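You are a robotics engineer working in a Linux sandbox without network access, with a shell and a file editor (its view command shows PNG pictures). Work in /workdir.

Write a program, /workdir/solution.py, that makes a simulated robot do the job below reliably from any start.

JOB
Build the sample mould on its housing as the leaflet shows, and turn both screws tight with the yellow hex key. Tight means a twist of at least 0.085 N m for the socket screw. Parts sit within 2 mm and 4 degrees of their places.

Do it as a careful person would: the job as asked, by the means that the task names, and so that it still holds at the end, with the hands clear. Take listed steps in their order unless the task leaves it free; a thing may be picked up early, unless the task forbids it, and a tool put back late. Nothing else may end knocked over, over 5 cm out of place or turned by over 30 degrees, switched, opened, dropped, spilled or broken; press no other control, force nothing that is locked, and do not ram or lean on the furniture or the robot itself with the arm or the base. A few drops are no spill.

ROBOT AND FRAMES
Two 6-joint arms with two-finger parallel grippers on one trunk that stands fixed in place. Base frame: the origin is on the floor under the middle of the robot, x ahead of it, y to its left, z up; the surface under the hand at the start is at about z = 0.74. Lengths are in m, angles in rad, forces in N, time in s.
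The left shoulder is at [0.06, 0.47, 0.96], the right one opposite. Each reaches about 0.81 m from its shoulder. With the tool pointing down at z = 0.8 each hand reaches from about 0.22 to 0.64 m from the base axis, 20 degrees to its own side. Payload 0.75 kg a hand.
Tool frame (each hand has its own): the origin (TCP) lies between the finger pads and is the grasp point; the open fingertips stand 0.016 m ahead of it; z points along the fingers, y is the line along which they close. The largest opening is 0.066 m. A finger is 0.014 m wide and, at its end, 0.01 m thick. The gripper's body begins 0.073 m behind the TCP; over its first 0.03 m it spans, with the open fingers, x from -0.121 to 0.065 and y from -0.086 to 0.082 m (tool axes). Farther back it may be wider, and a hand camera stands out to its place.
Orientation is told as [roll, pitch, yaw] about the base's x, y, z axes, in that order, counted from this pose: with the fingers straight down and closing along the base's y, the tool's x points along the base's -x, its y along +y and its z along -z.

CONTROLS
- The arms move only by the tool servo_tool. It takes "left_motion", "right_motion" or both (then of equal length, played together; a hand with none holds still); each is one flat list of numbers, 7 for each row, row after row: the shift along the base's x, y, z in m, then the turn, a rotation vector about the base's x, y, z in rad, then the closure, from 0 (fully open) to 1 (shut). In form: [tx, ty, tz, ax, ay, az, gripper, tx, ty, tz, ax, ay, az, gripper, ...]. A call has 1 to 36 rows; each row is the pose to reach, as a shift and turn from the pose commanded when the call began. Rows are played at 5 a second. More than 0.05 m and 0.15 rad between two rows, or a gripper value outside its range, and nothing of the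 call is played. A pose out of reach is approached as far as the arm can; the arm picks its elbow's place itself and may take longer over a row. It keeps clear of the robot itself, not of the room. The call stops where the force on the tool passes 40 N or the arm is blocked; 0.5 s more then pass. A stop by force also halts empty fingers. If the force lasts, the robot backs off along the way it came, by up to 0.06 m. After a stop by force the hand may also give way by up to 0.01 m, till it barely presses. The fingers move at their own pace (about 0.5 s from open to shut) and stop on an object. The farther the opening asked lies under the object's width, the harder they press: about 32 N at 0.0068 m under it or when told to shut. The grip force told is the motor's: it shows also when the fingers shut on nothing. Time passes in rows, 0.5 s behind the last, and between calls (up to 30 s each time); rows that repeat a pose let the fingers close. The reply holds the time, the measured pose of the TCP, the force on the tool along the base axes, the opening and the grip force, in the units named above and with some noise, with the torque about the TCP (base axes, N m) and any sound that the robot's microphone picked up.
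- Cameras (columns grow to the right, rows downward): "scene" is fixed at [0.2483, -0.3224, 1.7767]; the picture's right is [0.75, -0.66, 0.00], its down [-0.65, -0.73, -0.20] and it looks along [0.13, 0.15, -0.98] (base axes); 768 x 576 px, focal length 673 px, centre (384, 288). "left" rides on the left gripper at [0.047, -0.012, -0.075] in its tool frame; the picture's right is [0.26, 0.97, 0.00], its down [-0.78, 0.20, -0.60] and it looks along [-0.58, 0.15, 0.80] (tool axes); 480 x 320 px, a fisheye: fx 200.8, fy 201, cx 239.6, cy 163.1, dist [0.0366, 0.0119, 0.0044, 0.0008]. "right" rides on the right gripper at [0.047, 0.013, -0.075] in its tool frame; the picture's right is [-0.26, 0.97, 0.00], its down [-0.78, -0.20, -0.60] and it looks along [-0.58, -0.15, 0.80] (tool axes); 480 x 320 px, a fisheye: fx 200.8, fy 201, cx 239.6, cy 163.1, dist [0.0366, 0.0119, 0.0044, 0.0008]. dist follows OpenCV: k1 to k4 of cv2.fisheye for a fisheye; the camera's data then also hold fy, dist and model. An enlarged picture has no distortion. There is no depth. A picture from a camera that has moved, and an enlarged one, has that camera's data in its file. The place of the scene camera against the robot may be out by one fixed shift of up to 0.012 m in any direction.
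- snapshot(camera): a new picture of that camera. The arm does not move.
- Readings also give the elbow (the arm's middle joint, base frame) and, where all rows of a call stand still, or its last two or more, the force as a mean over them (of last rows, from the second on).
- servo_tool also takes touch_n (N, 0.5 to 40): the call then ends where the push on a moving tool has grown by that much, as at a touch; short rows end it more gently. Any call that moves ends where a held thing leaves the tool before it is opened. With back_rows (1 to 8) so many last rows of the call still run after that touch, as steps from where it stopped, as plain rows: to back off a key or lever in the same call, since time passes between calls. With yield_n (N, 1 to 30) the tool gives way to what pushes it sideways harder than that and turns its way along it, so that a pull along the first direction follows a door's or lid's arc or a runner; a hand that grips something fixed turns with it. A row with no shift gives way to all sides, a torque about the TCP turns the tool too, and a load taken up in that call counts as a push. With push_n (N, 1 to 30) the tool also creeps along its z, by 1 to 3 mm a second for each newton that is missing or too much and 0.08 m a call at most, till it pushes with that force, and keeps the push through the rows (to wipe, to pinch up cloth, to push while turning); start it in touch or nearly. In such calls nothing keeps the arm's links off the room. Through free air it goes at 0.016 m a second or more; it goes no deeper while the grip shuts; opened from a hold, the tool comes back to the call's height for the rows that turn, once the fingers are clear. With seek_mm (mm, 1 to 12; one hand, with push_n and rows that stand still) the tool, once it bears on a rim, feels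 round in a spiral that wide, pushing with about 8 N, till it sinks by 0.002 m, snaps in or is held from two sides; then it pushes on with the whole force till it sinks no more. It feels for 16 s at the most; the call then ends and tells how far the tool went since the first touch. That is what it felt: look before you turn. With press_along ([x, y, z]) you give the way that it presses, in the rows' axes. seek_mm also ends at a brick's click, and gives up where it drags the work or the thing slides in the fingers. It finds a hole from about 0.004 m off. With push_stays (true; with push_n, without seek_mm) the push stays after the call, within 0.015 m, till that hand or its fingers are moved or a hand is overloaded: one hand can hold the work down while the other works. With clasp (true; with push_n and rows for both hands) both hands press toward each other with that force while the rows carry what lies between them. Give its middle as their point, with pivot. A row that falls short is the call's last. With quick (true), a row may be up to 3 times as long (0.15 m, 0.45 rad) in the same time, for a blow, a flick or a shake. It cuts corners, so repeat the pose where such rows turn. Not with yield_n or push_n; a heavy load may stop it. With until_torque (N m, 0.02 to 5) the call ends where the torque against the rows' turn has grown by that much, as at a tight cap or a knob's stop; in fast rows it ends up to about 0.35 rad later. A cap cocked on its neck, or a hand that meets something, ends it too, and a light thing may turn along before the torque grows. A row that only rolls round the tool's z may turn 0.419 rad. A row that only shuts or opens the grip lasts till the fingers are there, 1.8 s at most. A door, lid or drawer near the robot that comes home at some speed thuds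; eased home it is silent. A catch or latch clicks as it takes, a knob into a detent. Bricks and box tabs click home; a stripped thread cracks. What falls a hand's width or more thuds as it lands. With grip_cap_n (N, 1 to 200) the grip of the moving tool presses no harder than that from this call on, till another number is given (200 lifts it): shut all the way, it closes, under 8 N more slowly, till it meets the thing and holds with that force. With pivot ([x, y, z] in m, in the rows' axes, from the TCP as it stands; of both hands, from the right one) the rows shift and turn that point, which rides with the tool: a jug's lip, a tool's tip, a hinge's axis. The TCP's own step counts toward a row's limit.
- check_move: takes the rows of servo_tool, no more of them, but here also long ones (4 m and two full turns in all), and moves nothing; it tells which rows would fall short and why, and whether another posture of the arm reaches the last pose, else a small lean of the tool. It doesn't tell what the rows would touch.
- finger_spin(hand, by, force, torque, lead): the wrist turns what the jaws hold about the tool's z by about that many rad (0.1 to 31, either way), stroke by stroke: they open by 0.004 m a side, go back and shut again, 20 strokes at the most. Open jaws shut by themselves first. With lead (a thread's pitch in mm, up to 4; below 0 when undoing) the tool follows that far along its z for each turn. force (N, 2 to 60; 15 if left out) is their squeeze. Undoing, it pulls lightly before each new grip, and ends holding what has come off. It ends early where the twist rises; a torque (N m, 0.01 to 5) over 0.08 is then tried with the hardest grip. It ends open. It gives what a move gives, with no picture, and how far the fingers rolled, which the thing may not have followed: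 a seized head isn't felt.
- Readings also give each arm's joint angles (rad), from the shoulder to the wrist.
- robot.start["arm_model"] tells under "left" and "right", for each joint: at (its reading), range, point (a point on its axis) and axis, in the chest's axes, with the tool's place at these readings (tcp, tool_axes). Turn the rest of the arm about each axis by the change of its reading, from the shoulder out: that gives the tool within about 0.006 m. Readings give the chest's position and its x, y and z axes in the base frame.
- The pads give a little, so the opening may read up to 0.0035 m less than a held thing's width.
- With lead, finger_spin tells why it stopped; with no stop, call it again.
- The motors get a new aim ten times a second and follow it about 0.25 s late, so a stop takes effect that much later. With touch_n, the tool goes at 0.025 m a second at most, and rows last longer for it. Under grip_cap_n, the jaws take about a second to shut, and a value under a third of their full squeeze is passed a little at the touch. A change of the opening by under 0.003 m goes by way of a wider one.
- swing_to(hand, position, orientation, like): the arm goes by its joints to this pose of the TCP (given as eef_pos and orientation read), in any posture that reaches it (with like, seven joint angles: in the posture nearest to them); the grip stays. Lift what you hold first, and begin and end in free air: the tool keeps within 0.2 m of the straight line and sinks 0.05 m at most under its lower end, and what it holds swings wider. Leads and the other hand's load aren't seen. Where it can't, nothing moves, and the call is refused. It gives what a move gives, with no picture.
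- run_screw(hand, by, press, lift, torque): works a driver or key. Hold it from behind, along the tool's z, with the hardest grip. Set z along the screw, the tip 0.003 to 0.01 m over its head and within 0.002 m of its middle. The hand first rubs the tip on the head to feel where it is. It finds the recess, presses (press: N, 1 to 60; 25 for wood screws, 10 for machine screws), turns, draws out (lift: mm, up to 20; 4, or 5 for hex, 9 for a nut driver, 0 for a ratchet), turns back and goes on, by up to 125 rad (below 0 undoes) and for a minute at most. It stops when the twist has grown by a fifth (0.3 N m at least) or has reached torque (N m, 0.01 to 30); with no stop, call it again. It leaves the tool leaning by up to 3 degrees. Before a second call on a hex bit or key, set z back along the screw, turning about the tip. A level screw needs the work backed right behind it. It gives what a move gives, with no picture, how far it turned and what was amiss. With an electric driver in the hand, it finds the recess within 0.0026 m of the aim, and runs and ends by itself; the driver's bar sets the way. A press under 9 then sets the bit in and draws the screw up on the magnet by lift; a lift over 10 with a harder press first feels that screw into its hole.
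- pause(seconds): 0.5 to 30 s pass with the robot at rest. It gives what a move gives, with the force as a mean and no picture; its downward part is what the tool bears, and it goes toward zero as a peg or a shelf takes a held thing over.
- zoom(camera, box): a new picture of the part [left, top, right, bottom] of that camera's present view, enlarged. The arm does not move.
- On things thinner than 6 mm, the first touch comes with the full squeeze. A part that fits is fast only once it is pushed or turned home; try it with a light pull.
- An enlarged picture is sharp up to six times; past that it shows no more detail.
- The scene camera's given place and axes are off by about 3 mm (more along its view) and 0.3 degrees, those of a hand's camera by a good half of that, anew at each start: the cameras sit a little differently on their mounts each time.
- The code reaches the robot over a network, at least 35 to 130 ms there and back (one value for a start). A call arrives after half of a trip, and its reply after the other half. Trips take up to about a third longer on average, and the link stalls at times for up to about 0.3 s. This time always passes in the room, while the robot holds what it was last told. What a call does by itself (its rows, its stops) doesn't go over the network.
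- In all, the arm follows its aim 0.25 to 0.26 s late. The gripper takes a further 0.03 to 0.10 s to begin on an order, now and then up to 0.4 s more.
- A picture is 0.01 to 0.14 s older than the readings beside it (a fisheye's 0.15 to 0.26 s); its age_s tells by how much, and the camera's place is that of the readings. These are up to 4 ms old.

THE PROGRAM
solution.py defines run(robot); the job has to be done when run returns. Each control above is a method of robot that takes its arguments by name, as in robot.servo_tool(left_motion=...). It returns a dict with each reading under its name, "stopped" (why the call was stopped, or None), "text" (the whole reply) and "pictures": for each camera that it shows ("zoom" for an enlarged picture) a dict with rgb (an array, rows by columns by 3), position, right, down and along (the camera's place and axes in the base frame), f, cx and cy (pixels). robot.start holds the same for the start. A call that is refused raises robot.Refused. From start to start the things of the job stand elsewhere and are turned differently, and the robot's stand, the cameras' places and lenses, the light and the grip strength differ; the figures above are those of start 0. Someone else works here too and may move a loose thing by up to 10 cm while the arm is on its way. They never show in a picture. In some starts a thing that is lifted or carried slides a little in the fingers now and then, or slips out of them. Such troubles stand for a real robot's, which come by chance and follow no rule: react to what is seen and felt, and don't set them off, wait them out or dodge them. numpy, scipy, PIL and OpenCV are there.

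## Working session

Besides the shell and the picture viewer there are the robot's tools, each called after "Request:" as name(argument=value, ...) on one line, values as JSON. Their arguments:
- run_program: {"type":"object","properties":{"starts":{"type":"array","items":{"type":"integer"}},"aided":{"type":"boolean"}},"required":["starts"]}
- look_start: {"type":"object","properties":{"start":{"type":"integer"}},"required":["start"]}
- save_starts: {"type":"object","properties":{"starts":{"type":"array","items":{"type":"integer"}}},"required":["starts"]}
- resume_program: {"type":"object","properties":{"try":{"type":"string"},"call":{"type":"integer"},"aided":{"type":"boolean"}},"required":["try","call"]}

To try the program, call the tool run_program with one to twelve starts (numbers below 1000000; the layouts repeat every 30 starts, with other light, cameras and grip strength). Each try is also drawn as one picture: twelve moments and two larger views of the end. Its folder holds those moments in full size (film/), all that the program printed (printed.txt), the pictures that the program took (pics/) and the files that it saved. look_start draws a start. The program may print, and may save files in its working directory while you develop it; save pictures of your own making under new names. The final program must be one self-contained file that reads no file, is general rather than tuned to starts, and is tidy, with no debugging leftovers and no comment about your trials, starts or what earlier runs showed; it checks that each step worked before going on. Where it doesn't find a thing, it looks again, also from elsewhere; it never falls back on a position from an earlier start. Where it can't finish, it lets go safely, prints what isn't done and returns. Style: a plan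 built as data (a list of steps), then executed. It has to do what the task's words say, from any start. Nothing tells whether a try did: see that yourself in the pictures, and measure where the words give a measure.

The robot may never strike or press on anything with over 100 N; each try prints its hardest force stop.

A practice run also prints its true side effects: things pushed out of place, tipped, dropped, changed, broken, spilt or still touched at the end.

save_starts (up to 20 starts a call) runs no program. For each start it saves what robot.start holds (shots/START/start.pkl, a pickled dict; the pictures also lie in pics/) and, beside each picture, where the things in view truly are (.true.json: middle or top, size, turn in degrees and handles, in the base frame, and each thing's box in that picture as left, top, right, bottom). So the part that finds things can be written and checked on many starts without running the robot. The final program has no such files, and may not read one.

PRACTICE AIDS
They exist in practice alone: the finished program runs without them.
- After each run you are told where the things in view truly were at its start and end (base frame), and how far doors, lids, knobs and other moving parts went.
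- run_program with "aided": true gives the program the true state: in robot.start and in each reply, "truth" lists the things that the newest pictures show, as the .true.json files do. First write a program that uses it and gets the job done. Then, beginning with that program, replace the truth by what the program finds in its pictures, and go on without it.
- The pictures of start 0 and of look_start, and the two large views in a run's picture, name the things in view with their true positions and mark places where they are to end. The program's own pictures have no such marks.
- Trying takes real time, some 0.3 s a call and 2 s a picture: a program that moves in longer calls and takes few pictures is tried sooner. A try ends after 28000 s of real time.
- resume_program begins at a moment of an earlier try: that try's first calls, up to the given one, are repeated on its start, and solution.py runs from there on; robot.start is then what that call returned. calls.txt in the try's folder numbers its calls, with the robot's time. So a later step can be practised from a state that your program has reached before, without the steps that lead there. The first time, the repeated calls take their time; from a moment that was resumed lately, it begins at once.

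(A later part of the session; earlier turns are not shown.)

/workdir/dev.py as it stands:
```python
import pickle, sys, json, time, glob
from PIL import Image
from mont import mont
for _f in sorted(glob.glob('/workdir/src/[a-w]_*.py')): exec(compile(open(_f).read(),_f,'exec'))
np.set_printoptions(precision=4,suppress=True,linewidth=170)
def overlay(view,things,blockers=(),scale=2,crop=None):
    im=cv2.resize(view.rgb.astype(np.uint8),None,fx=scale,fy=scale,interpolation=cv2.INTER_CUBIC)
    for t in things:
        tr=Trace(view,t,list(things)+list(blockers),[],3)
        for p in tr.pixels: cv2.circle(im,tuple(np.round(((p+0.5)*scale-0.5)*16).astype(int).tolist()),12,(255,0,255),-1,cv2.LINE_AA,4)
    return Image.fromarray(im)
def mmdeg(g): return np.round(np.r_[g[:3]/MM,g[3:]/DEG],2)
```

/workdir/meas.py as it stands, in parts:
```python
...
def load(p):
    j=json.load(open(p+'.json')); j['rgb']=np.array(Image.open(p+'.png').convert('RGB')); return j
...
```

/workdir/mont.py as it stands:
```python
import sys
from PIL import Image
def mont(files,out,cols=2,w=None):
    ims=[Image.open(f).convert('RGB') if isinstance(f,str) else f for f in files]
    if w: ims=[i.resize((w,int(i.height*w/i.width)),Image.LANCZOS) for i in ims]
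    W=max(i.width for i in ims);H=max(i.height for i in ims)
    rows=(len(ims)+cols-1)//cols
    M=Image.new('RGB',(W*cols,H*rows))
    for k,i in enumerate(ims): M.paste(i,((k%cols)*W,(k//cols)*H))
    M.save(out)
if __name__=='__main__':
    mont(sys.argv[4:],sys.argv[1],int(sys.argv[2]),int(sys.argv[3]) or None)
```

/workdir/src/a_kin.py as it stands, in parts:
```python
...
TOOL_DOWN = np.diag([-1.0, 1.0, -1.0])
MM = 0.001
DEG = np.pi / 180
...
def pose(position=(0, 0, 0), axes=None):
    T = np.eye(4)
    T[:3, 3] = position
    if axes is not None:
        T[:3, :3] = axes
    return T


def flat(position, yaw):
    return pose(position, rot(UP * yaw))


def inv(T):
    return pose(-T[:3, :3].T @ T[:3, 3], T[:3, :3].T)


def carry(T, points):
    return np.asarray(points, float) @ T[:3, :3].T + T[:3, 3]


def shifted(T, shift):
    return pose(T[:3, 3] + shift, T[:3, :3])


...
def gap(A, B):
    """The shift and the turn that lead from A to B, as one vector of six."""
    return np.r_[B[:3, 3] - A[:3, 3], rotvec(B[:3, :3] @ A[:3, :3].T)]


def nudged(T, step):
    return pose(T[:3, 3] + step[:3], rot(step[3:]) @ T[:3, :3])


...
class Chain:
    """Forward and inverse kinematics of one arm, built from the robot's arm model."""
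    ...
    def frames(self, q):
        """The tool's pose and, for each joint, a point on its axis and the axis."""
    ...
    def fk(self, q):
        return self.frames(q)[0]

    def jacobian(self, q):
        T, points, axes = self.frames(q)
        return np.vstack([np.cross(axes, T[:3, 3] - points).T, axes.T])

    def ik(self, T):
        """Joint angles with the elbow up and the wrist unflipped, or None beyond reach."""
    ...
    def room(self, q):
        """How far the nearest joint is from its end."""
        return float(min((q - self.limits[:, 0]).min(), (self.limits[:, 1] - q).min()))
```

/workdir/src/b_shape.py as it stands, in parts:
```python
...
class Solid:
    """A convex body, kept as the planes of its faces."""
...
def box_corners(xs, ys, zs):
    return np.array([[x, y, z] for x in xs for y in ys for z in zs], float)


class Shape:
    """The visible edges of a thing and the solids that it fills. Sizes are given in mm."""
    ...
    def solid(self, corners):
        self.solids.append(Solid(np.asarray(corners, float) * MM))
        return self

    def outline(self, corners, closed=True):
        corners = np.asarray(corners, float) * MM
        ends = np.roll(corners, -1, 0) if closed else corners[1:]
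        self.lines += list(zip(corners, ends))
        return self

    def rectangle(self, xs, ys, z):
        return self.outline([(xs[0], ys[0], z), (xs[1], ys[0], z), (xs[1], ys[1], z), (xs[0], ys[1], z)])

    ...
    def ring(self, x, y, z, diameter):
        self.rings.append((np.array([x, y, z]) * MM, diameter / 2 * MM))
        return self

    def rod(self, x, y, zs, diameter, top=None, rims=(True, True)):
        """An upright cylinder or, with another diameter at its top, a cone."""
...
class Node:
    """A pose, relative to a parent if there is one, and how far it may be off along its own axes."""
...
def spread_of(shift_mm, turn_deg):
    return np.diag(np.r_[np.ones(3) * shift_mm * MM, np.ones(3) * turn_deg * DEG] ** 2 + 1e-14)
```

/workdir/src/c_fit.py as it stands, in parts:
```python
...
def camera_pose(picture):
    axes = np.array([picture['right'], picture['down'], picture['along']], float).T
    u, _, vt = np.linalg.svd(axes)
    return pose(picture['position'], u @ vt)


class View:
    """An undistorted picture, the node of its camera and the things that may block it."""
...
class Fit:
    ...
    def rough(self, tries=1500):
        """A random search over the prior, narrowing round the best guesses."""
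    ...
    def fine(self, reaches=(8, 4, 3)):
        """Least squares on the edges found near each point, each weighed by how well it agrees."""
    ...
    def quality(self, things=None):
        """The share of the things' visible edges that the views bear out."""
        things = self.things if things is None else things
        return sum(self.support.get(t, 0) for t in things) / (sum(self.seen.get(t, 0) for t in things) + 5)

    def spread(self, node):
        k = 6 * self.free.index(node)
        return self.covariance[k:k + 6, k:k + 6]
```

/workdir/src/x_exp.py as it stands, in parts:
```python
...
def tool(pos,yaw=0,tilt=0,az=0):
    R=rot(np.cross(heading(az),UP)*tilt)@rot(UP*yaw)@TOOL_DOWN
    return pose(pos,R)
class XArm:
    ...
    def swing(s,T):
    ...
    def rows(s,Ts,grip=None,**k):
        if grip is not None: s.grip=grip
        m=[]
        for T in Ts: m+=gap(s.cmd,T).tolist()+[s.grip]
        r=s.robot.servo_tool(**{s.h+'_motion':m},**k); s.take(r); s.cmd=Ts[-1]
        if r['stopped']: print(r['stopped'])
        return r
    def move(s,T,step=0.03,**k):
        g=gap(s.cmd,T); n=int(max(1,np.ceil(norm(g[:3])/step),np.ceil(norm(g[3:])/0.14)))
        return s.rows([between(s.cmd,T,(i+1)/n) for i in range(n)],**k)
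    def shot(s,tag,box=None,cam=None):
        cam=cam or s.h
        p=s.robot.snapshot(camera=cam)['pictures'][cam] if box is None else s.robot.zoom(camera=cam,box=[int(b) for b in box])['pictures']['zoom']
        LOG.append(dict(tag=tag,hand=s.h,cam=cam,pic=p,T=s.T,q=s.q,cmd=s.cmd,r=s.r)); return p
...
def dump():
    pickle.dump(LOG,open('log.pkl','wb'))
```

View /workdir/v/a.png

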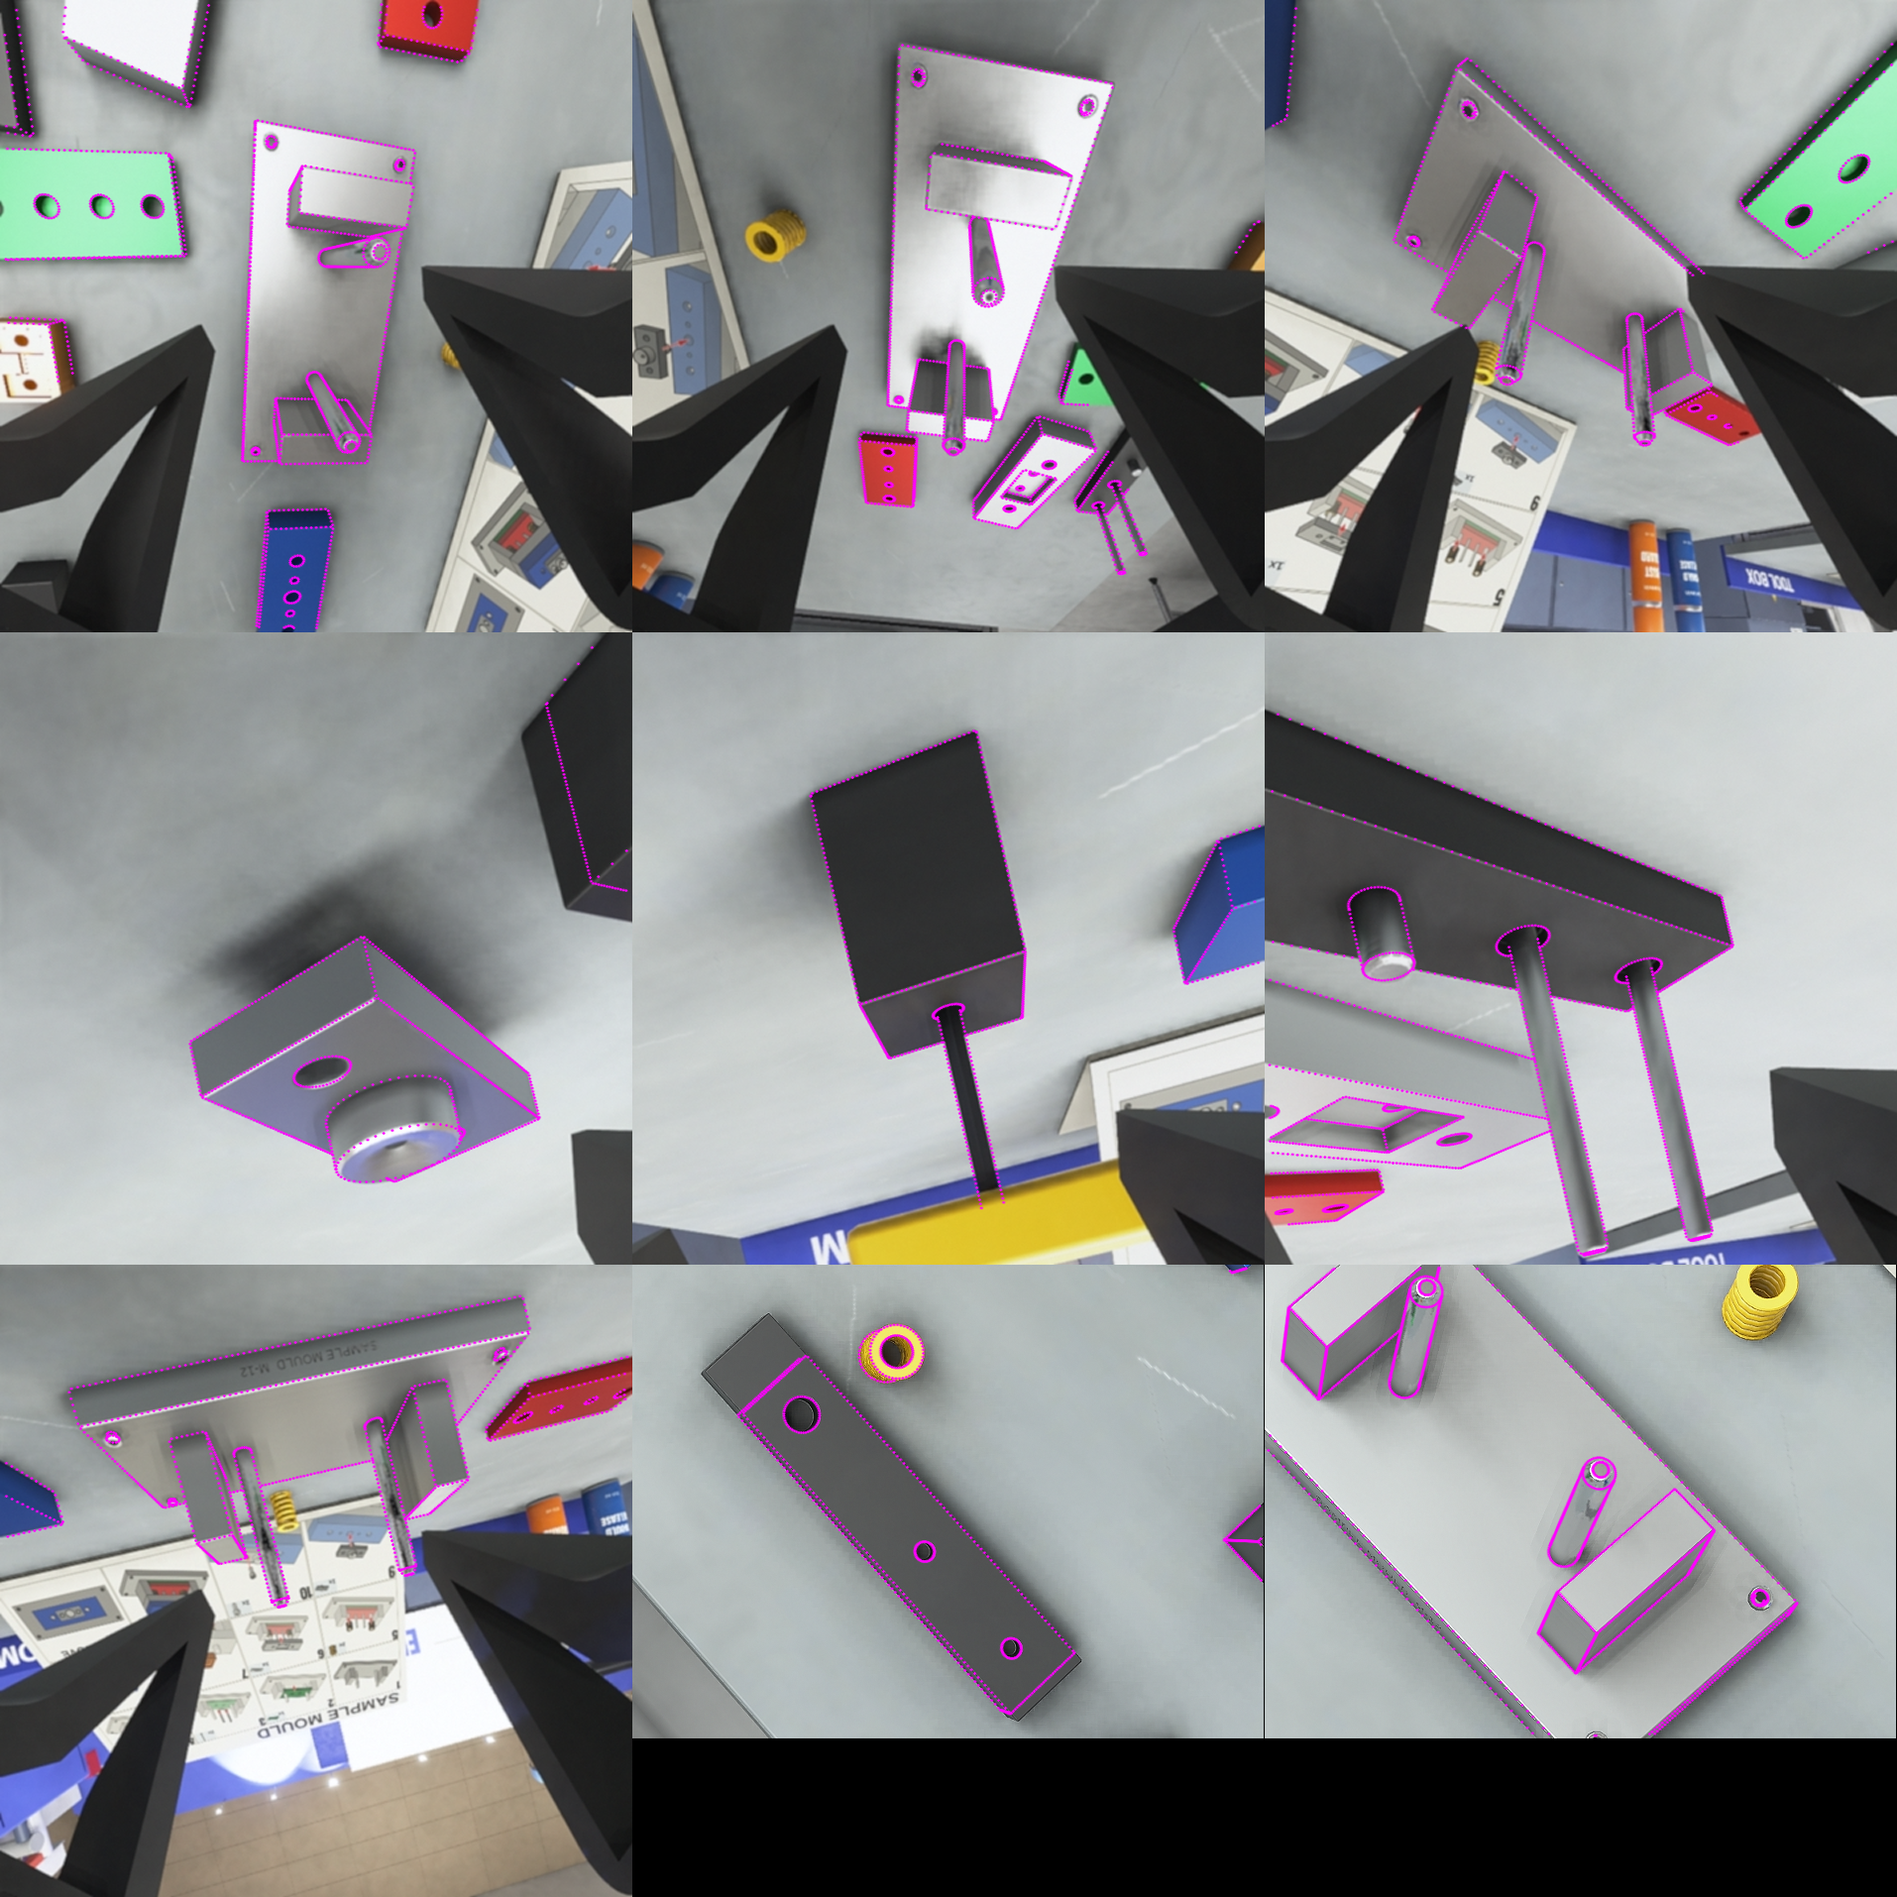

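```bash
cd /workdir; cat > src/d_models.py <<'EOF'


# ---------------------------------------------------------------- the things of the job, in mm

TABLE = 0.74


def plate_shape(half_length, height, holes):
    shape = Shape().block((-half_length, half_length), (-25, 25), (0, height))
    for x, diameter in holes:
        for side in {x, -x}:
            shape.ring(side, 0, height, diameter)
    return shape


def core_plate_shape():
    shape = Shape().block((-70, 70), (-25, 25), (0, 20), filled=False)
    shape.block((-23.5, 23.5), (-16.5, 16.5), (12, 20), filled=False)
    shape.solid(box_corners((-70, 70), (-25, 25), (0, 12)))
    for side in (-1, 1):
        shape.solid(box_corners((side * 23.5, side * 70), (-25, 25), (0, 20)))
        shape.solid(box_corners((-70, 70), (side * 16.5, side * 25), (0, 20)))
        shape.ring(side * 38, 0, 20, 11).ring(side * 13, 0, 12, 7)
    return shape


def insert_shape():
    shape = Shape().block((-23, 23), (-16, 16), (0, 16))
    for side in (-1, 1):
        shape.rectangle((side * 6, side * 20), (-11, 11), 16).ring(side * 13, 0, 14.5, 7)
    shape.solids = [Solid(box_corners((-23, 23), (-16, 16), (0, 14.4)) * MM)]
    for side in (-1, 1):
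        shape.solid(box_corners((-23, 23), (side * 11, side * 16), (0, 16)))
        shape.solid(box_corners((side * 20, side * 23), (-16, 16), (0, 16)))
    return shape


def bush_shape():
    shape = Shape().rod(0, 0, (0, 11.5), 12).block((-27, 27), (-13, 13), (11.5, 19.2)).rod(0, 0, (19.2, 25.7), 18)
    return shape.ring(18, 0, 19.2, 7.4).ring(-18, 0, 19.2, 7.4)


def key_shape():
    shape = Shape().rod(0, 0, (0, 88), 5.3, rims=(True, False))
    for y in (-7, 7):
        for z in (89, 103):
            shape.outline([(-31, y, z), (31, y, z)], closed=False)
    for x in (-35, 35):
        for y in (-6, 6):
            shape.outline([(x, y, 91), (x, y, 101)], closed=False)
        for z in (90, 102):
            shape.outline([(x, -5, z), (x, 5, z)], closed=False)
    return shape.solid(box_corners((-35, 35), (-7, 7), (89, 103)))


def housing_shape():
    shape = Shape().block((-99.7, 99.7), (-44.6, 44.6), (0, 15.7))
    for side in (-1, 1):
        shape.block((side * 52.3, side * 69.9), (-24.7, 24.7), (15.7, 66))
        shape.rod(side * 38, 0, (15.7, 99.5), 9.8, rims=(True, False))
        shape.rod(side * 38, 0, (99.5, 103.7), 9.8, top=5.5, rims=(False, True))
        for y in (-36, 36):
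            shape.ring(side * 91, y, 18, 4).ring(side * 91, y, 17, 8)
    return shape


def pin_rack_shape():
    shape = Shape().block((-70, 70), (-16, 16), (0, 11.9))
    for x in (16, 58):
        shape.rod(x, 0, (11.9, 23), 8.7)
    return shape.ring(-55, 0, 11.9, 11).ring(-18, 0, 11.9, 11)


def screw_rack_shape():
    shape = Shape().block((-85, 85), (-16, 16), (0, 19.9))
    return shape.ring(-45, 0, 19.9, 13).ring(20, 0, 19.9, 7).ring(65, 0, 19.9, 7)


SHAPES = {
    'ejector plate': plate_shape(50, 10, [(38, 11), (13, 11)]),
    'retainer plate': plate_shape(50, 10, [(38, 11), (13, 7)]),
    'core plate': core_plate_shape(),
    'cavity plate': plate_shape(70, 20, [(38, 11), (18, 6.5), (0, 13)]),
    'insert': insert_shape(),
    'bush': bush_shape(),
    'pin': Shape().rod(0, 0, (0, 5), 10).rod(0, 0, (5, 70.3), 6, rims=(True, False)).ring(0, 0, 71, 4.6),
    'spring': Shape().rod(0, 0, (0, 29), 19.6).ring(0, 0, 29, 11.7).ring(0, 0, 0, 11.7),
    'screw': Shape().rod(0, 0, (0, 14), 5.8, rims=(True, False)).rod(0, 0, (14, 19.7), 10).ring(0, 0, 20, 6.3),
    'key': key_shape(),
    'housing': housing_shape(),
    'pin rack': pin_rack_shape(),
    'screw rack': screw_rack_shape(),
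    'key stand': Shape().block((-18, 18), (-18, 18), (0, 45)).ring(0, 0, 45, 7.4),
}

FINGER_SECTIONS = [(15, 5.5, 0, 2.5), (-35, 23, 4, 24), (-52, 28, 5, 27), (-73, 24, 6, 27)]
HAND_BLOCKS = [((-20, 20), (-80, 80), (-105, -73)), ((-38, 30), (-80, 80), (-112, -90)),
               ((-40, 20), (-22, 22), (-140, -100)), ((-121, -62), (-26, 26), (-142, -93)),
               ((-70, -35), (-20, 20), (-138, -110)), ((-33, 33), (-33, 33), (-200, -135))]


def hand_shape(opening, camera_side=None):
    """The gripper at this opening; with the side of its camera, that camera too."""
    shape, half = Shape(), opening / 2 / MM
    for side in (-1, 1):
        shape.solid([(x, side * (half + y), z) for z, wide, inner, outer in FINGER_SECTIONS
                     for x in (-wide, wide) for y in (inner, outer)])
    for block in HAND_BLOCKS:
        shape.solid(box_corners(*block))
    if camera_side is not None:
        y = 14 * camera_side
        shape.solid(box_corners((40, 65), (y - 12, y + 12), (-95, -71)))
        shape.solid(box_corners((18, 42), (-8, 8), (-92, -80)))
    return shape
EOF
cat > e4.py <<'EOF'
def run(robot):
    A={'left':XArm(robot,'left'),'right':XArm(robot,'right')}
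    park={'left':tool([0.15,0.72,1.05],1.2),'right':tool([0.15,-0.72,1.05],-1.2)}
    rng=np.random.default_rng(1)
    tg={'right':[[.55,-.15,.78],[.55,-.375,.76],[.416,-.101,.75],[.37,-.42,.76],[.38,0,.75],[.384,-.186,.75],[.46,-.5,.76]],'left':[[.59,.05,.75],[.46,.03,.76],[.38,0,.75],[.416,-.101,.75],[.55,-.1,.78]]}
    A['left'].swing(park['left'])
    for h,n in (('right',32),('left',14)):
        R=A[h]
        for k in range(n):
            for _ in range(2000):
                t=tg[h][k%len(tg[h])]; out=np.arctan2(t[1]-R.chain.shoulder[1],t[0]-.06)
                T=tool(t,out+rng.uniform(-2.0,2.0),rng.uniform(0,0.9),out+rng.uniform(-1.0,1.0))
                T[:3,3]=np.array(t)-carry(pose((0,0,0),T[:3,:3]),[-0.03,0,rng.uniform(.1,.2)])
                q=R.chain.ik(T); c=carry(T,hand_shape(.066,1).corners)
                if q is not None and R.chain.room(q)>0.1 and q[2]>0.5 and c[:,2].min()>0.885 and c[:,0].max()<0.66: break
            else: continue
            if R.cmd[2,3]<0.95: R.move(shifted(R.cmd,[0,0,0.04]))
            if R.swing(shifted(T,[-0.01,0,0.04])):
                R.move(T); R.rows([T]*2); R.shot(f'view{k}',[100,30,380,250])
                if k%8==0:
                    for j in range(3):
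                        d=np.r_[rng.normal(size=3)*.008,rng.normal(size=3)*.04]; d[2]=abs(d[2])*(1 if j else -.5)
                        R.rows([nudged(T,d),nudged(T,d),T,T]); R.shot(f'again{k}',[100,30,380,250])
        R.move(shifted(R.cmd,[0,0,0.04])); R.swing(park[h])
    dump()
EOF
cat src/a_kin.py src/b_shape.py src/d_models.py src/x_exp.py e4.py > solution.py
```

```text
(no output)
```

Request:
run_program(starts=[0,30,60])

```text
start 0: the program ran to its end; ended at 278 s after 266 calls; force stops 0; side effects: none; picture: runs/006_start0/film.png
truly, at the start (base frame, m): ejector plate middle [0.416, -0.101, 0.745], turned -173.0 degrees; retainer plate middle [0.592, 0.051, 0.745], turned -87.0 degrees; core plate middle [0.462, 0.029, 0.75], turned -102.0 degrees; core insert middle [0.384, -0.186, 0.748], turned -89.0 degrees; cavity plate middle [0.55, -0.375, 0.75], turned -91.0 degrees; sprue bush middle [0.357, -0.547, 0.753], turned -26.0 degrees; ejector pin middle [0.38, 0.055, 0.78], turned -90.0 degrees; return spring middle [0.657, -0.167, 0.754], turned 146.0 degrees; ejector pin middle [0.38, 0.018, 0.78], turned -90.0 degrees; return spring middle [0.405, -0.381, 0.754], turned 110.0 degrees; socket screw middle [0.295, -0.217, 0.75], turned -8.0 degrees; socket screw middle [0.315, -0.311, 0.75], turned 170.0 degrees; t-handle hex key middle [0.47, -0.53, 0.796], turned -90.0 degrees
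truly, at the end (base frame, m): ejector plate middle [0.416, -0.101, 0.745], turned -173.0 degrees; retainer plate middle [0.592, 0.051, 0.745], turned -87.0 degrees; core plate middle [0.462, 0.029, 0.75], turned -102.0 degrees; core insert middle [0.384, -0.186, 0.748], turned -89.0 degrees; cavity plate middle [0.55, -0.375, 0.75], turned -91.0 degrees; sprue bush middle [0.357, -0.547, 0.753], turned -26.0 degrees; ejector pin middle [0.38, 0.055, 0.78], turned -90.0 degrees; return spring middle [0.657, -0.167, 0.754], turned 146.0 degrees; ejector pin middle [0.38, 0.018, 0.78], turned -90.0 degrees; return spring middle [0.405, -0.381, 0.754], turned 110.0 degrees; socket screw middle [0.295, -0.217, 0.75], turned -8.0 degrees; socket screw middle [0.315, -0.311, 0.75], turned 170.0 degrees; t-handle hex key middle [0.47, -0.53, 0.796], turned -90.0 degrees

start 30: the program ran to its end; ended at 264 s after 266 calls; force stops 0; side effects: none; picture: runs/006_start30/film.png
truly, at the start (base frame, m): ejector plate middle [0.416, -0.101, 0.745], turned -173.0 degrees; retainer plate middle [0.592, 0.051, 0.745], turned -87.0 degrees; core plate middle [0.462, 0.029, 0.75], turned -102.0 degrees; core insert middle [0.384, -0.186, 0.748], turned -89.0 degrees; cavity plate middle [0.55, -0.375, 0.75], turned -91.0 degrees; sprue bush middle [0.357, -0.547, 0.753], turned -26.0 degrees; ejector pin middle [0.38, 0.055, 0.78], turned -90.0 degrees; return spring middle [0.657, -0.167, 0.754], turned 146.0 degrees; ejector pin middle [0.38, 0.018, 0.78], turned -90.0 degrees; return spring middle [0.405, -0.381, 0.754], turned 110.0 degrees; socket screw middle [0.295, -0.217, 0.75], turned -8.0 degrees; socket screw middle [0.315, -0.311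, 0.75], turned 170.0 degrees; t-handle hex key middle [0.47, -0.53, 0.796], turned -90.0 degrees
truly, at the end (base frame, m): ejector plate middle [0.416, -0.101, 0.745], turned -173.0 degrees; retainer plate middle [0.592, 0.051, 0.745], turned -87.0 degrees; core plate middle [0.462, 0.029, 0.75], turned -102.0 degrees; core insert middle [0.384, -0.186, 0.748], turned -89.0 degrees; cavity plate middle [0.55, -0.375, 0.75], turned -91.0 degrees; sprue bush middle [0.357, -0.547, 0.753], turned -26.0 degrees; ejector pin middle [0.38, 0.055, 0.78], turned -90.0 degrees; return spring middle [0.657, -0.167, 0.754], turned 146.0 degrees; ejector pin middle [0.38, 0.018, 0.78], turned -90.0 degrees; return spring middle [0.405, -0.381, 0.754], turned 110.0 degrees; socket screw middle [0.295, -0.217, 0.75], turned -8.0 degrees; socket screw middle [0.315, -0.311, 0.75], turned 170.0 degrees; t-handle hex key middle [0.47, -0.53, 0.796], turned -90.0 degrees

start 60: the program ran to its end; ended at 278 s after 266 calls; force stops 0; side effects: none; picture: runs/006_start60/film.png
truly, at the start (base frame, m): ejector plate middle [0.416, -0.101, 0.745], turned -173.0 degrees; retainer plate middle [0.592, 0.051, 0.745], turned -87.0 degrees; core plate middle [0.462, 0.029, 0.75], turned -102.0 degrees; core insert middle [0.384, -0.186, 0.748], turned -89.0 degrees; cavity plate middle [0.55, -0.375, 0.75], turned -91.0 degrees; sprue bush middle [0.357, -0.547, 0.753], turned -26.0 degrees; ejector pin middle [0.38, 0.055, 0.78], turned -90.0 degrees; return spring middle [0.657, -0.167, 0.754], turned 146.0 degrees; ejector pin middle [0.38, 0.018, 0.78], turned -90.0 degrees; return spring middle [0.405, -0.381, 0.754], turned 110.0 degrees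; socket screw middle [0.295, -0.217, 0.75], turned -8.0 degrees; socket screw middle [0.315, -0.311, 0.75], turned 170.0 degrees; t-handle hex key middle [0.47, -0.53, 0.796], turned -90.0 degrees
truly, at the end (base frame, m): ejector plate middle [0.416, -0.101, 0.745], turned -173.0 degrees; retainer plate middle [0.592, 0.051, 0.745], turned -87.0 degrees; core plate middle [0.462, 0.029, 0.75], turned -102.0 degrees; core insert middle [0.384, -0.186, 0.748], turned -89.0 degrees; cavity plate middle [0.55, -0.375, 0.75], turned -91.0 degrees; sprue bush middle [0.357, -0.547, 0.753], turned -26.0 degrees; ejector pin middle [0.38, 0.055, 0.78], turned -90.0 degrees; return spring middle [0.657, -0.167, 0.754], turned 146.0 degrees; ejector pin middle [0.38, 0.018, 0.78], turned -90.0 degrees; return spring middle [0.405, -0.381, 0.754], turned 110.0 degrees; socket screw middle [0.295, -0.217, 0.75], turned -8.0 degrees; socket screw middle [0.315, -0.311, 0.75], turned 170.0 degrees; t-handle hex key middle [0.47, -0.53, 0.796], turned -90.0 degrees
```

```bash
ls /workdir/runs
```

```text
002_start0
003_start0
004_start0
005_start0
006_start0
006_start30
006_start60
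```

```bash
cd /workdir; cat > g5.py <<'EOF'
exec(open('dev.py').read())
cv2.setNumThreads(1)
M,_=pickle.load(open('map0.pkl','rb'))
nm=dict(green='ejector plate',red='retainer plate',core='core plate',insert='insert',blue='cavity plate',housing='housing',pinbar='pin rack',bar='screw rack',stand='key stand',bush='bush',spring='spring')
M['bar']=shifted(M['bar'],[0,.0112,0])
things=[Node(M[k],shape=SHAPES[nm[k]]) for k in M]+[Node(flat([.38,y,.744],0),shape=SHAPES['pin']) for y in (.055,.018)]+[Node(flat([.4704,-.531,.744],-90*DEG),shape=SHAPES['key'])]
for s in sys.argv[1:]:
    L=pickle.load(open(f'runs/006_start{s}/log.pkl','rb')); out=[]
    mount={}
    for h in ('left','right'):
        ms=[inv(l['T'])@camera_pose(l['pic']) for l in L if l['hand']==h]; g=np.array([gap(ms[0],m) for m in ms]); mount[h]=nudged(ms[0],g.mean(0)); print(h,mount[h][:3,3],mmdeg(g.std(0)))
    for l in L:
        h=l['hand']; hand=Node(camera_pose(l['pic'])@inv(mount[h]),spread_of(7,2.5),shape=hand_shape(.066)); read=hand.T.copy()
        v=View(l['pic'],Node(mount[h],parent=hand),[hand]); Fit([v],things,[hand]).rough(2500); F=Fit([v],things,[hand]).fine((10,6,4,3))
        out.append(dict(tag=l['tag'],hand=h,read=read,true=hand.T,cov=F.spread(hand),Q=F.quality(),q=l['q'],cmd=l['cmd'],r=l['r']))
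    pickle.dump(out,open(f'err{s}.pkl','wb'))
EOF
export OMP_NUM_THREADS=1 OPENBLAS_NUM_THREADS=1; time (python3 g5.py 0 60 & python3 g5.py 30; wait)
cat > g6.py <<'EOF'
exec(open('dev.py').read())
from scipy.optimize import least_squares
p0=pickle.load(open('shots/0/start.pkl','rb'))
for s in (0,30,60):
    D=pickle.load(open(f'err{s}.pkl','rb'))
    for h in ('right','left'):
        ch=Chain(p0['arm_model'][h],np.array([0,0,.96])); E=[d for d in D if d['hand']==h and d['Q']>.5]
        print(s,h,len(E),'of',sum(d['hand']==h for d in D))
        if s==0 and h=='right':
            for d in E[:22]:
                q=ch.ik(d['read']); print(d['tag'],round(d['Q'],2),np.round(q,2),mmdeg(gap(d['read'],d['true'])),np.round((ch.ik(d['true'])-q)/DEG,1), np.round((ch.ik(d['cmd'])-q)/DEG,1))
EOF
python3 g6.py
```

```text
left [ 0.0465 -0.0132 -0.0756] [1.15 0.61 0.49 0.04 0.03 0.04]
right [ 0.0472  0.0129 -0.0759] [0.66 0.52 0.24 0.04 0.04 0.03]
left [ 0.0465 -0.0119 -0.075 ] [0.67 0.85 0.27 0.07 0.05 0.05]
right [ 0.0474  0.0124 -0.0759] [0.51 0.53 0.16 0.05 0.06 0.04]
left [ 0.0479 -0.0119 -0.075 ] [1.08 0.67 0.49 0.04 0.05 0.04]
right [ 0.047   0.0121 -0.0757] [0.64 0.64 0.24 0.04 0.05 0.03]
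0 right 44 of 44
view0 0.75 [ 0.56  0.76  0.83  0.01  1.54 -0.21] [ 1.09  6.12  0.54  1.92 -2.05 -0.89] [ 0.3 -1.7  3.   0.5 -4.1  1.1] [-0.2 -0.6  0.4  0.1 -0.5 -0.2]
again0 0.77 [ 0.56  0.76  0.87  0.02  1.51 -0.22] [ 0.86  5.99  0.13  1.88 -2.01 -0.92] [ 0.3 -1.6  3.   0.5 -4.1  1.1] [ 0.1 -0.6 -2.  -0.3  1.2 -0.1]
again0 0.76 [ 0.56  0.77  0.85  0.02  1.53 -0.22] [ 1.01  6.14  0.12  1.92 -2.05 -0.94] [ 0.3 -1.6  3.   0.5 -4.2  1.1] [ 0.1 -0.9 -0.8 -0.4 -0.   0.3]
again0 0.77 [ 0.56  0.75  0.86  0.01  1.53 -0.22] [ 0.92  5.79  0.46  1.85 -2.12 -0.89] [ 0.3 -1.7  3.1  0.4 -4.2  1.1] [ 0.1 -0.1 -1.3  0.   0.2  0.3]
view1 0.84 [ 0.13  0.53  1.33  0.01  1.25 -1.73] [ 0.52  2.54  0.75  0.81 -2.52 -1.01] [ 0.1 -1.6  2.7  0.5 -3.7  1. ] [ 0.  -0.4 -0.  -0.1  0.  -0.1]
view2 0.81 [ 0.69  0.43  1.47  0.09  1.15 -1.17] [-1.22  7.95  1.32  1.84 -1.65 -1.2 ] [ 0.8 -0.9  1.4  0.3 -3.1  1.6] [-0.3 -0.3  0.4  0.3 -0.5 -0.1]
view3 0.81 [ 0.48 -0.22  2.34 -0.28  0.98  0.58] [ 0.48  6.11  0.67  1.98 -2.12 -0.45] [ 0.6 -1.2  1.   0.3 -2.4  1.5] [ 0.   0.2  0.2 -0.3 -0.3  0.2]
view4 0.78 [0.67 0.43 1.59 0.67 0.97 1.25] [ 2.06  1.3  -0.12  0.9  -1.66 -2.53] [ 0.4 -1.2  2.2  0.7 -4.   0.4] [-0.3  0.2 -0.5  0.3  0.1 -0.2]
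view5 0.81 [0.68 0.12 1.93 0.16 0.91 1.59] [ 0.47  3.21  1.61  1.84 -1.99 -1.43] [ 0.4 -1.2  1.7  0.1 -3.4  1.4] [-0.  -0.2 -0.   0.1 -0.1 -0.1]
view6 0.83 [ 0.1  -0.1   2.24 -0.16  0.69  1.76] [ 1.31 -1.52  3.44  1.33 -2.4  -0.68] [-0.9 -1.3  1.3  1.3 -2.5 -0.7] [-0.   0.2 -0.2 -0.5 -0.1  0.6]
view7 0.79 [ 0.32  0.34  1.69  0.56  0.87 -0.4 ] [ 3.36  0.17  3.14  0.66 -1.87 -2.25] [ 0.2 -1.1  1.5  0.6 -3.2  0.7] [-0.1 -0.1 -0.3  0.2  0.1  0.2]
view8 0.8 [ 0.45  0.1   1.94 -0.5   0.89 -0.54] [-1.71  7.53  0.99  2.29 -1.85  0.22] [ 0.6 -1.2  1.5  0.2 -2.8  1.6] [-0.2  0.2 -0.  -0.5 -0.5  0.4]
again8 0.8 [ 0.44  0.11  1.95 -0.5   0.87 -0.54] [-1.03  7.57  0.9   2.26 -1.79  0.21] [ 0.5 -1.   1.3  0.3 -2.7  1.5] [ 0.2 -0.4 -0.6 -0.1  0.2  0.2]
again8 0.8 [ 0.45  0.11  1.94 -0.5   0.89 -0.54] [-1.68  7.74  0.84  2.27 -1.88  0.2 ] [ 0.6 -1.1  1.5  0.1 -2.8  1.7] [-0.3 -0.2 -0.2 -0.5 -0.4  0.2]
again8 0.81 [ 0.45  0.11  1.94 -0.5   0.88 -0.53] [-1.52  7.5   0.94  2.29 -1.83  0.17] [ 0.5 -1.1  1.5  0.2 -2.8  1.6] [-0.1 -0.2 -0.4 -0.1  0.  -0.3]
view9 0.79 [ 0.81  0.45  1.33 -0.    1.36 -0.01] [-0.99  8.08 -0.07  2.35 -1.63 -0.97] [ 0.6 -0.9  1.6  0.4 -3.5  1.5] [-0.2 -0.1 -0.2  0.1  0.  -0.1]
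view10 0.81 [ 0.07 -0.1   2.02 -0.    1.2  -1.71] [ 1.1   2.47  0.12  0.7  -2.38 -1.02] [ 0.1 -1.3  1.5  0.5 -2.6  1. ] [ 0.   0.1  0.1 -0.1 -0.3  0.2]
view11 0.81 [ 0.97  0.67  1.04 -0.02  1.41 -0.45] [-3.   10.04 -0.31  2.44 -1.25 -0.89] [ 0.8 -0.7  1.3  0.3 -3.4  1.7] [-0.3  0.3 -1.2 -0.1  0.6 -0.1]
view12 0.76 [ 0.33  0.05  2.05  0.46  0.99 -0.78] [ 1.99  2.86  1.03  0.6  -2.15 -2.14] [ 0.6 -1.2  1.5  0.5 -3.3  1.3] [-0.2  0.   0.4  0.7 -0.5 -0.7]
view13 0.85 [-0.13  0.1   1.86  0.02  1.16 -0.53] [ 4.15 -1.23  0.37  0.28 -2.41 -1.03] [-0.4 -0.7  0.9  0.7 -2.6  0.3] [ 0.2 -0.2  0.3 -0.1 -0.5  0.3]
view14 0.77 [0.62 0.52 1.29 0.02 1.1  1.37] [ 0.98  3.53  2.83  2.03 -1.96 -0.98] [ 0.2 -1.3  2.2  0.3 -3.7  1.1] [-0.1 -0.1  0.  -0.1 -0.3 -0. ]
view15 0.76 [ 0.12  0.    2.07  0.13  0.7  -0.15] [ 4.   -2.09  4.76  1.4  -2.07 -1.07] [-0.9 -0.8  0.6  1.9 -2.  -1.1] [ 0.3  0.2 -0.7 -0.2  0.3  0.6]
0 left 20 of 20
30 right 44 of 44
30 left 20 of 20
60 right 44 of 44
60 left 20 of 20
real	2m50.076s
user	3m44.633s
sys	0m8.287s
```

```bash
cd /workdir; cat > g6.py <<'EOF'
exec(open('dev.py').read())
p0=pickle.load(open('shots/0/start.pkl','rb'))
def skew(v): return np.array([[0,-v[2],v[1]],[v[2],0,-v[0]],[-v[1],v[0],0]])
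def feats(ch,q,kinds):
    T,P,A=ch.frames(q); J=ch.jacobian(q); R=T[:3,:3]; cols=[]; names=[]
    if 'off' in kinds: cols+=list(J.T*DEG); names+=[f'o{j}' for j in range(6)]
    if 'tool' in kinds:
        for k in range(3): cols.append(np.r_[R[:,k]*MM,0,0,0]); names.append(f't{k}')
    if 'trot' in kinds:
        for k in range(2): cols.append(np.r_[0,0,0,R[:,k]*DEG]); names.append(f'tr{k}')
    if 'base' in kinds:
        for k in range(3): cols.append(np.r_[np.eye(3)[k]*MM,0,0,0]); names.append(f'b{k}')
    if 'grav' in kinds:
        ms=[(1,(P[1]+P[2])/2,.8),(2,(P[2]+P[3])/2,.9),(5,carry(T,[-.015,0,-.12]),.8)]
        for j in range(1,6):
            tau=sum(A[j]@np.cross(p-P[j],[0,0,-9.81*m]) for last,p,m in ms if last>=j)
            cols.append(J[:,j]*tau*DEG); names.append(f'g{j}')
    if 'lin' in kinds:
        for j in range(6): cols.append(J[:,j]*(q[j]-[.5,.4,1.5,0,1.1,0][j])*DEG); names.append(f'l{j}')
    if 'sin' in kinds:
        for j in range(6): cols+=[J[:,j]*np.sin(q[j])*DEG,J[:,j]*np.cos(q[j])*DEG]; names+=[f's{j}',f'c{j}']
    return np.array(cols).T,names
if __name__=='__main__':
  for s in (0,30,60):
    D=pickle.load(open(f'err{s}.pkl','rb'))
    for h in ('right','left'):
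        ch=Chain(p0['arm_model'][h],np.array([0,0,.96])); E=[d for d in D if d['hand']==h and d['Q']>.5]
        Te=[pose(d['r'][h+'_eef_pos'],Rotation.from_euler('xyz',d['r'][h+'_orientation']).as_matrix()@TOOL_DOWN) for d in E]
        A=np.vstack([np.c_[np.eye(3),T[:3,:3]] for T in Te]); b=np.concatenate([d['read'][:3,3]-T[:3,3] for d,T in zip(E,Te)]); x=np.linalg.lstsq(A,b,rcond=None)[0]
        print(s,h,'camera-vs-eef',np.round(x*1000,2),np.round((A@x-b).std()*1000,2))
        for kinds in (['off','tool'],['off','tool','base'],['off','tool','base','trot'],['off','tool','base','grav'],['off','tool','base','lin'],['off','tool','base','trot','grav','lin']):
            W=np.r_[np.ones(3)/.5e-3,np.ones(3)/(.1*DEG)]
            Fs=[feats(ch,ch.ik(T),kinds) for T in Te]; A=np.vstack([f[0]*W[:,None] for f in Fs]); b=np.concatenate([gap(T,d['true'])*W for d,T in zip(E,Te)])
            x=np.linalg.solve(A.T@A+np.eye(A.shape[1])*.03,A.T@b); r=((A@x-b).reshape(-1,6)/W)
            if h=='right' or len(kinds) in (3,6): print('   ',mmdeg(r.std(0)),' '.join(f'{n}={v:.1f}' for n,v in zip(Fs[0][1],x)))
EOF
python3 g6.py
```

```text
0 right camera-vs-eef [-0.62 -0.48  0.36 -0.28  0.07  0.48] 0.14
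    [1.35 2.3  1.82 0.19 0.19 0.13] o0=0.3 o1=-1.0 o2=1.7 o3=0.4 o4=-3.2 o5=1.2 t0=-1.4 t1=0.2 t2=-1.8
    [0.53 0.42 0.34 0.16 0.2  0.07] o0=-0.1 o1=0.1 o2=-0.1 o3=0.5 o4=-2.7 o5=0.7 t0=-2.5 t1=0.0 t2=0.8 b0=-9.2 b1=-1.7 b2=1.2
    [0.54 0.42 0.34 0.15 0.18 0.06] o0=-0.1 o1=0.1 o2=-0.1 o3=0.5 o4=-2.7 o5=0.8 t0=-2.5 t1=0.0 t2=0.7 tr0=-0.1 tr1=-0.0 b0=-9.3 b1=-1.6 b2=1.1
    [0.51 0.4  0.33 0.16 0.19 0.07] o0=-0.1 o1=0.3 o2=0.8 o3=0.5 o4=-2.7 o5=0.8 t0=-2.4 t1=0.0 t2=0.5 b0=-9.5 b1=-2.1 b2=1.1 g1=-0.0 g2=-0.3 g3=-0.3 g4=0.1 g5=0.2
    [0.47 0.41 0.31 0.16 0.2  0.07] o0=-0.1 o1=0.3 o2=-0.3 o3=0.5 o4=-2.7 o5=0.8 t0=-2.5 t1=0.1 t2=0.8 b0=-9.7 b1=-2.2 b2=1.6 l0=-0.0 l1=0.0 l2=0.2 l3=0.1 l4=0.1 l5=-0.0
    [0.48 0.41 0.3  0.15 0.16 0.06] o0=-0.1 o1=-0.6 o2=0.3 o3=0.4 o4=-2.7 o5=0.8 t0=-2.3 t1=0.1 t2=0.7 tr0=-0.1 tr1=-0.0 b0=-9.7 b1=-2.1 b2=1.4 g1=0.1 g2=-0.2 g3=-0.5 g4=0.0 g5=0.4 l0=-0.0 l1=-0.7 l2=0.1 l3=-0.2 l4=0.1 l5=0.0
0 left camera-vs-eef [ 0.45 -1.26 -0.19  0.6  -0.5  -0.46] 0.14
    [0.21 0.24 0.34 0.16 0.16 0.09] o0=-0.7 o1=-0.2 o2=0.4 o3=1.9 o4=2.0 o5=4.4 t0=-0.7 t1=1.5 t2=1.8 b0=8.1 b1=1.7 b2=-0.2
    [0.22 0.2  0.34 0.07 0.05 0.05] o0=-0.8 o1=0.4 o2=-0.1 o3=1.8 o4=2.3 o5=4.3 t0=-0.7 t1=1.6 t2=1.8 tr0=-0.1 tr1=-0.3 b0=7.0 b1=0.2 b2=-0.3 g1=-0.1 g2=0.1 g3=-0.1 g4=-0.7 g5=-0.9 l0=0.1 l1=0.0 l2=-0.1 l3=-0.0 l4=-0.2 l5=0.0
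30 right camera-vs-eef [-0.63  0.71  0.28 -0.1  -0.37  0.34] 0.15
    [1.35 2.26 1.76 0.22 0.24 0.15] o0=0.3 o1=-1.0 o2=1.7 o3=0.3 o4=-3.2 o5=1.0 t0=2.2 t1=-0.9 t2=-5.3
    [0.55 0.4  0.4  0.21 0.24 0.08] o0=-0.1 o1=0.1 o2=-0.1 o3=0.4 o4=-2.7 o5=0.6 t0=1.1 t1=-1.1 t2=-2.7 b0=-9.2 b1=-1.5 b2=1.4
    [0.54 0.37 0.38 0.16 0.18 0.07] o0=-0.1 o1=0.1 o2=-0.1 o3=0.4 o4=-2.7 o5=0.5 t0=1.1 t1=-1.1 t2=-2.5 tr0=0.1 tr1=0.2 b0=-9.3 b1=-1.6 b2=1.3
    [0.58 0.39 0.39 0.21 0.2  0.09] o0=-0.1 o1=0.2 o2=0.6 o3=0.4 o4=-2.8 o5=0.6 t0=1.0 t1=-1.1 t2=-1.8 b0=-9.4 b1=-1.7 b2=2.3 g1=-0.0 g2=-0.2 g3=0.4 g4=1.1 g5=0.4
    [0.53 0.34 0.37 0.22 0.23 0.08] o0=-0.1 o1=0.2 o2=-0.2 o3=0.4 o4=-2.7 o5=0.6 t0=1.1 t1=-1.1 t2=-2.4 b0=-9.3 b1=-1.7 b2=1.8 l0=0.0 l1=0.0 l2=0.1 l3=-0.0 l4=0.1 l5=-0.0
    [0.53 0.35 0.36 0.16 0.17 0.07] o0=-0.1 o1=-0.8 o2=0.6 o3=0.4 o4=-2.7 o5=0.6 t0=1.3 t1=-1.1 t2=-2.6 tr0=0.1 tr1=0.3 b0=-9.6 b1=-1.9 b2=1.1 g1=0.1 g2=-0.2 g3=-0.7 g4=0.1 g5=1.1 l0=0.0 l1=-0.8 l2=0.1 l3=-0.3 l4=0.1 l5=-0.0
30 left camera-vs-eef [-1.65 -0.47 -0.2   0.66  0.79  0.15] 0.15
    [0.35 0.22 0.46 0.09 0.14 0.06] o0=-0.8 o1=-0.3 o2=0.4 o3=1.8 o4=2.2 o5=3.9 t0=1.3 t1=0.9 t2=1.3 b0=6.7 b1=0.1 b2=-1.2
    [0.41 0.23 0.46 0.05 0.12 0.06] o0=-0.8 o1=-0.1 o2=0.5 o3=1.8 o4=2.3 o5=3.9 t0=1.5 t1=1.0 t2=1.2 tr0=0.0 tr1=0.0 b0=6.5 b1=0.9 b2=0.0 g1=0.0 g2=-0.1 g3=-0.0 g4=-1.1 g5=-0.8 l0=-0.0 l1=-0.3 l2=-0.0 l3=0.0 l4=-0.4 l5=0.0
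60 right camera-vs-eef [ 0.61 -0.74  0.25  0.12  0.37  0.16] 0.17
    [1.33 2.25 1.82 0.18 0.18 0.13] o0=0.3 o1=-1.0 o2=1.7 o3=0.3 o4=-3.2 o5=1.1 t0=0.2 t1=1.4 t2=-4.4
    [0.58 0.35 0.38 0.15 0.18 0.05] o0=-0.1 o1=0.1 o2=-0.1 o3=0.4 o4=-2.7 o5=0.6 t0=-0.9 t1=1.1 t2=-1.9 b0=-9.3 b1=-1.4 b2=1.0
    [0.58 0.36 0.39 0.14 0.18 0.05] o0=-0.1 o1=0.1 o2=-0.1 o3=0.4 o4=-2.7 o5=0.6 t0=-0.9 t1=1.1 t2=-1.9 tr0=0.1 tr1=-0.0 b0=-9.2 b1=-1.5 b2=1.1
    [0.57 0.33 0.36 0.15 0.17 0.05] o0=-0.1 o1=0.3 o2=0.3 o3=0.4 o4=-2.7 o5=0.6 t0=-0.8 t1=1.1 t2=-2.1 b0=-9.7 b1=-1.7 b2=1.1 g1=-0.0 g2=-0.2 g3=-0.3 g4=0.1 g5=0.1
    [0.54 0.35 0.36 0.16 0.17 0.05] o0=-0.1 o1=0.2 o2=-0.2 o3=0.4 o4=-2.7 o5=0.7 t0=-0.9 t1=1.2 t2=-1.9 b0=-9.7 b1=-1.8 b2=1.4 l0=-0.0 l1=-0.0 l2=0.1 l3=0.1 l4=0.0 l5=-0.0
    [0.54 0.36 0.37 0.14 0.16 0.05] o0=-0.1 o1=-0.6 o2=0.2 o3=0.4 o4=-2.7 o5=0.7 t0=-0.7 t1=1.2 t2=-1.9 tr0=0.1 tr1=-0.0 b0=-9.6 b1=-1.9 b2=1.3 g1=0.1 g2=-0.1 g3=-0.6 g4=0.1 g5=0.5 l0=0.0 l1=-0.7 l2=0.1 l3=-0.2 l4=0.1 l5=0.0
60 left camera-vs-eef [ 1.57  0.55 -0.21 -0.68 -0.63 -0.49] 0.15
    [0.31 0.17 0.49 0.15 0.11 0.04] o0=-0.8 o1=-0.1 o2=0.3 o3=1.9 o4=2.2 o5=4.0 t0=1.1 t1=-4.3 t2=-4.1 b0=7.0 b1=0.1 b2=0.2
    [0.33 0.18 0.49 0.06 0.06 0.04] o0=-0.8 o1=0.2 o2=0.9 o3=1.8 o4=2.3 o5=4.0 t0=1.1 t1=-4.2 t2=-4.0 tr0=0.2 tr1=-0.0 b0=6.9 b1=0.5 b2=-0.1 g1=-0.0 g2=-0.2 g3=0.0 g4=-0.5 g5=-0.6 l0=0.0 l1=0.1 l2=0.1 l3=-0.0 l4=-0.2 l5=0.0
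```

```bash
cd /workdir; cat > e5.py <<'EOF'
def run(robot):
    A={'left':XArm(robot,'left'),'right':XArm(robot,'right')}
    park={'left':tool([0.15,0.72,1.05],1.2),'right':tool([0.15,-0.72,1.05],-1.2)}
    A['left'].swing(park['left']); S=[]
    for h,sg in (('right',-1),('left',1)):
        R=A[h]
        R.swing(tool([0.42,sg*0.66,0.87],sg*.4))
        for g in (0,.3,.6,.85):
            R.rows([R.cmd]*5,g); R.shot('fingers',[140,50,340,200])
        R.rows([R.cmd]*3,0)
        for pos,yaw,tilt,az in [([.35,.45,.92],0,0,0),([.5,.3,.92],-1,0.3,-.3),([.52,.1,.92],-1.57,.6,-1.57),([.3,.2,1.0],.5,0,0),([.55,.12,1.0],-.6,.6,-.6),([.33,-.08,.92],-1.1,.7,-1.1)][:6 if h=='right' else 3]:
            T=tool([pos[0],sg*pos[1],pos[2]],sg*yaw,tilt,sg*az); q0=R.chain.ik(T)
            if q0 is None: print('skip',pos); continue
            R.swing(T)
            for k,d in enumerate([(1,1,1,1,1,1),(-1,-1,-1,-1,-1,-1),(1,-1,1,-1,1,-1),(-1,1,-1,1,-1,1)]):
                d=np.array(d); T1=R.chain.fk(q0-d*.025)
                R.move(T1); R.move(T)
                S.append((h,q0,d,0,R.T,R.q,R.r['time'],R.r[h+'_wrist_force'],R.r[h+'_torque']))
                for j in range(2 if k==0 else 1):
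                    R.rows([T]*(1+6*j)); S.append((h,q0,d,1+j,R.T,R.q,R.r['time'],R.r[h+'_wrist_force'],R.r[h+'_torque']))
        R.swing(park[h])
    dump(); pickle.dump(S,open('steps.pkl','wb'))
EOF
cat src/a_kin.py src/b_shape.py src/d_models.py src/x_exp.py e5.py > solution.py
```

```text
(no output)
```

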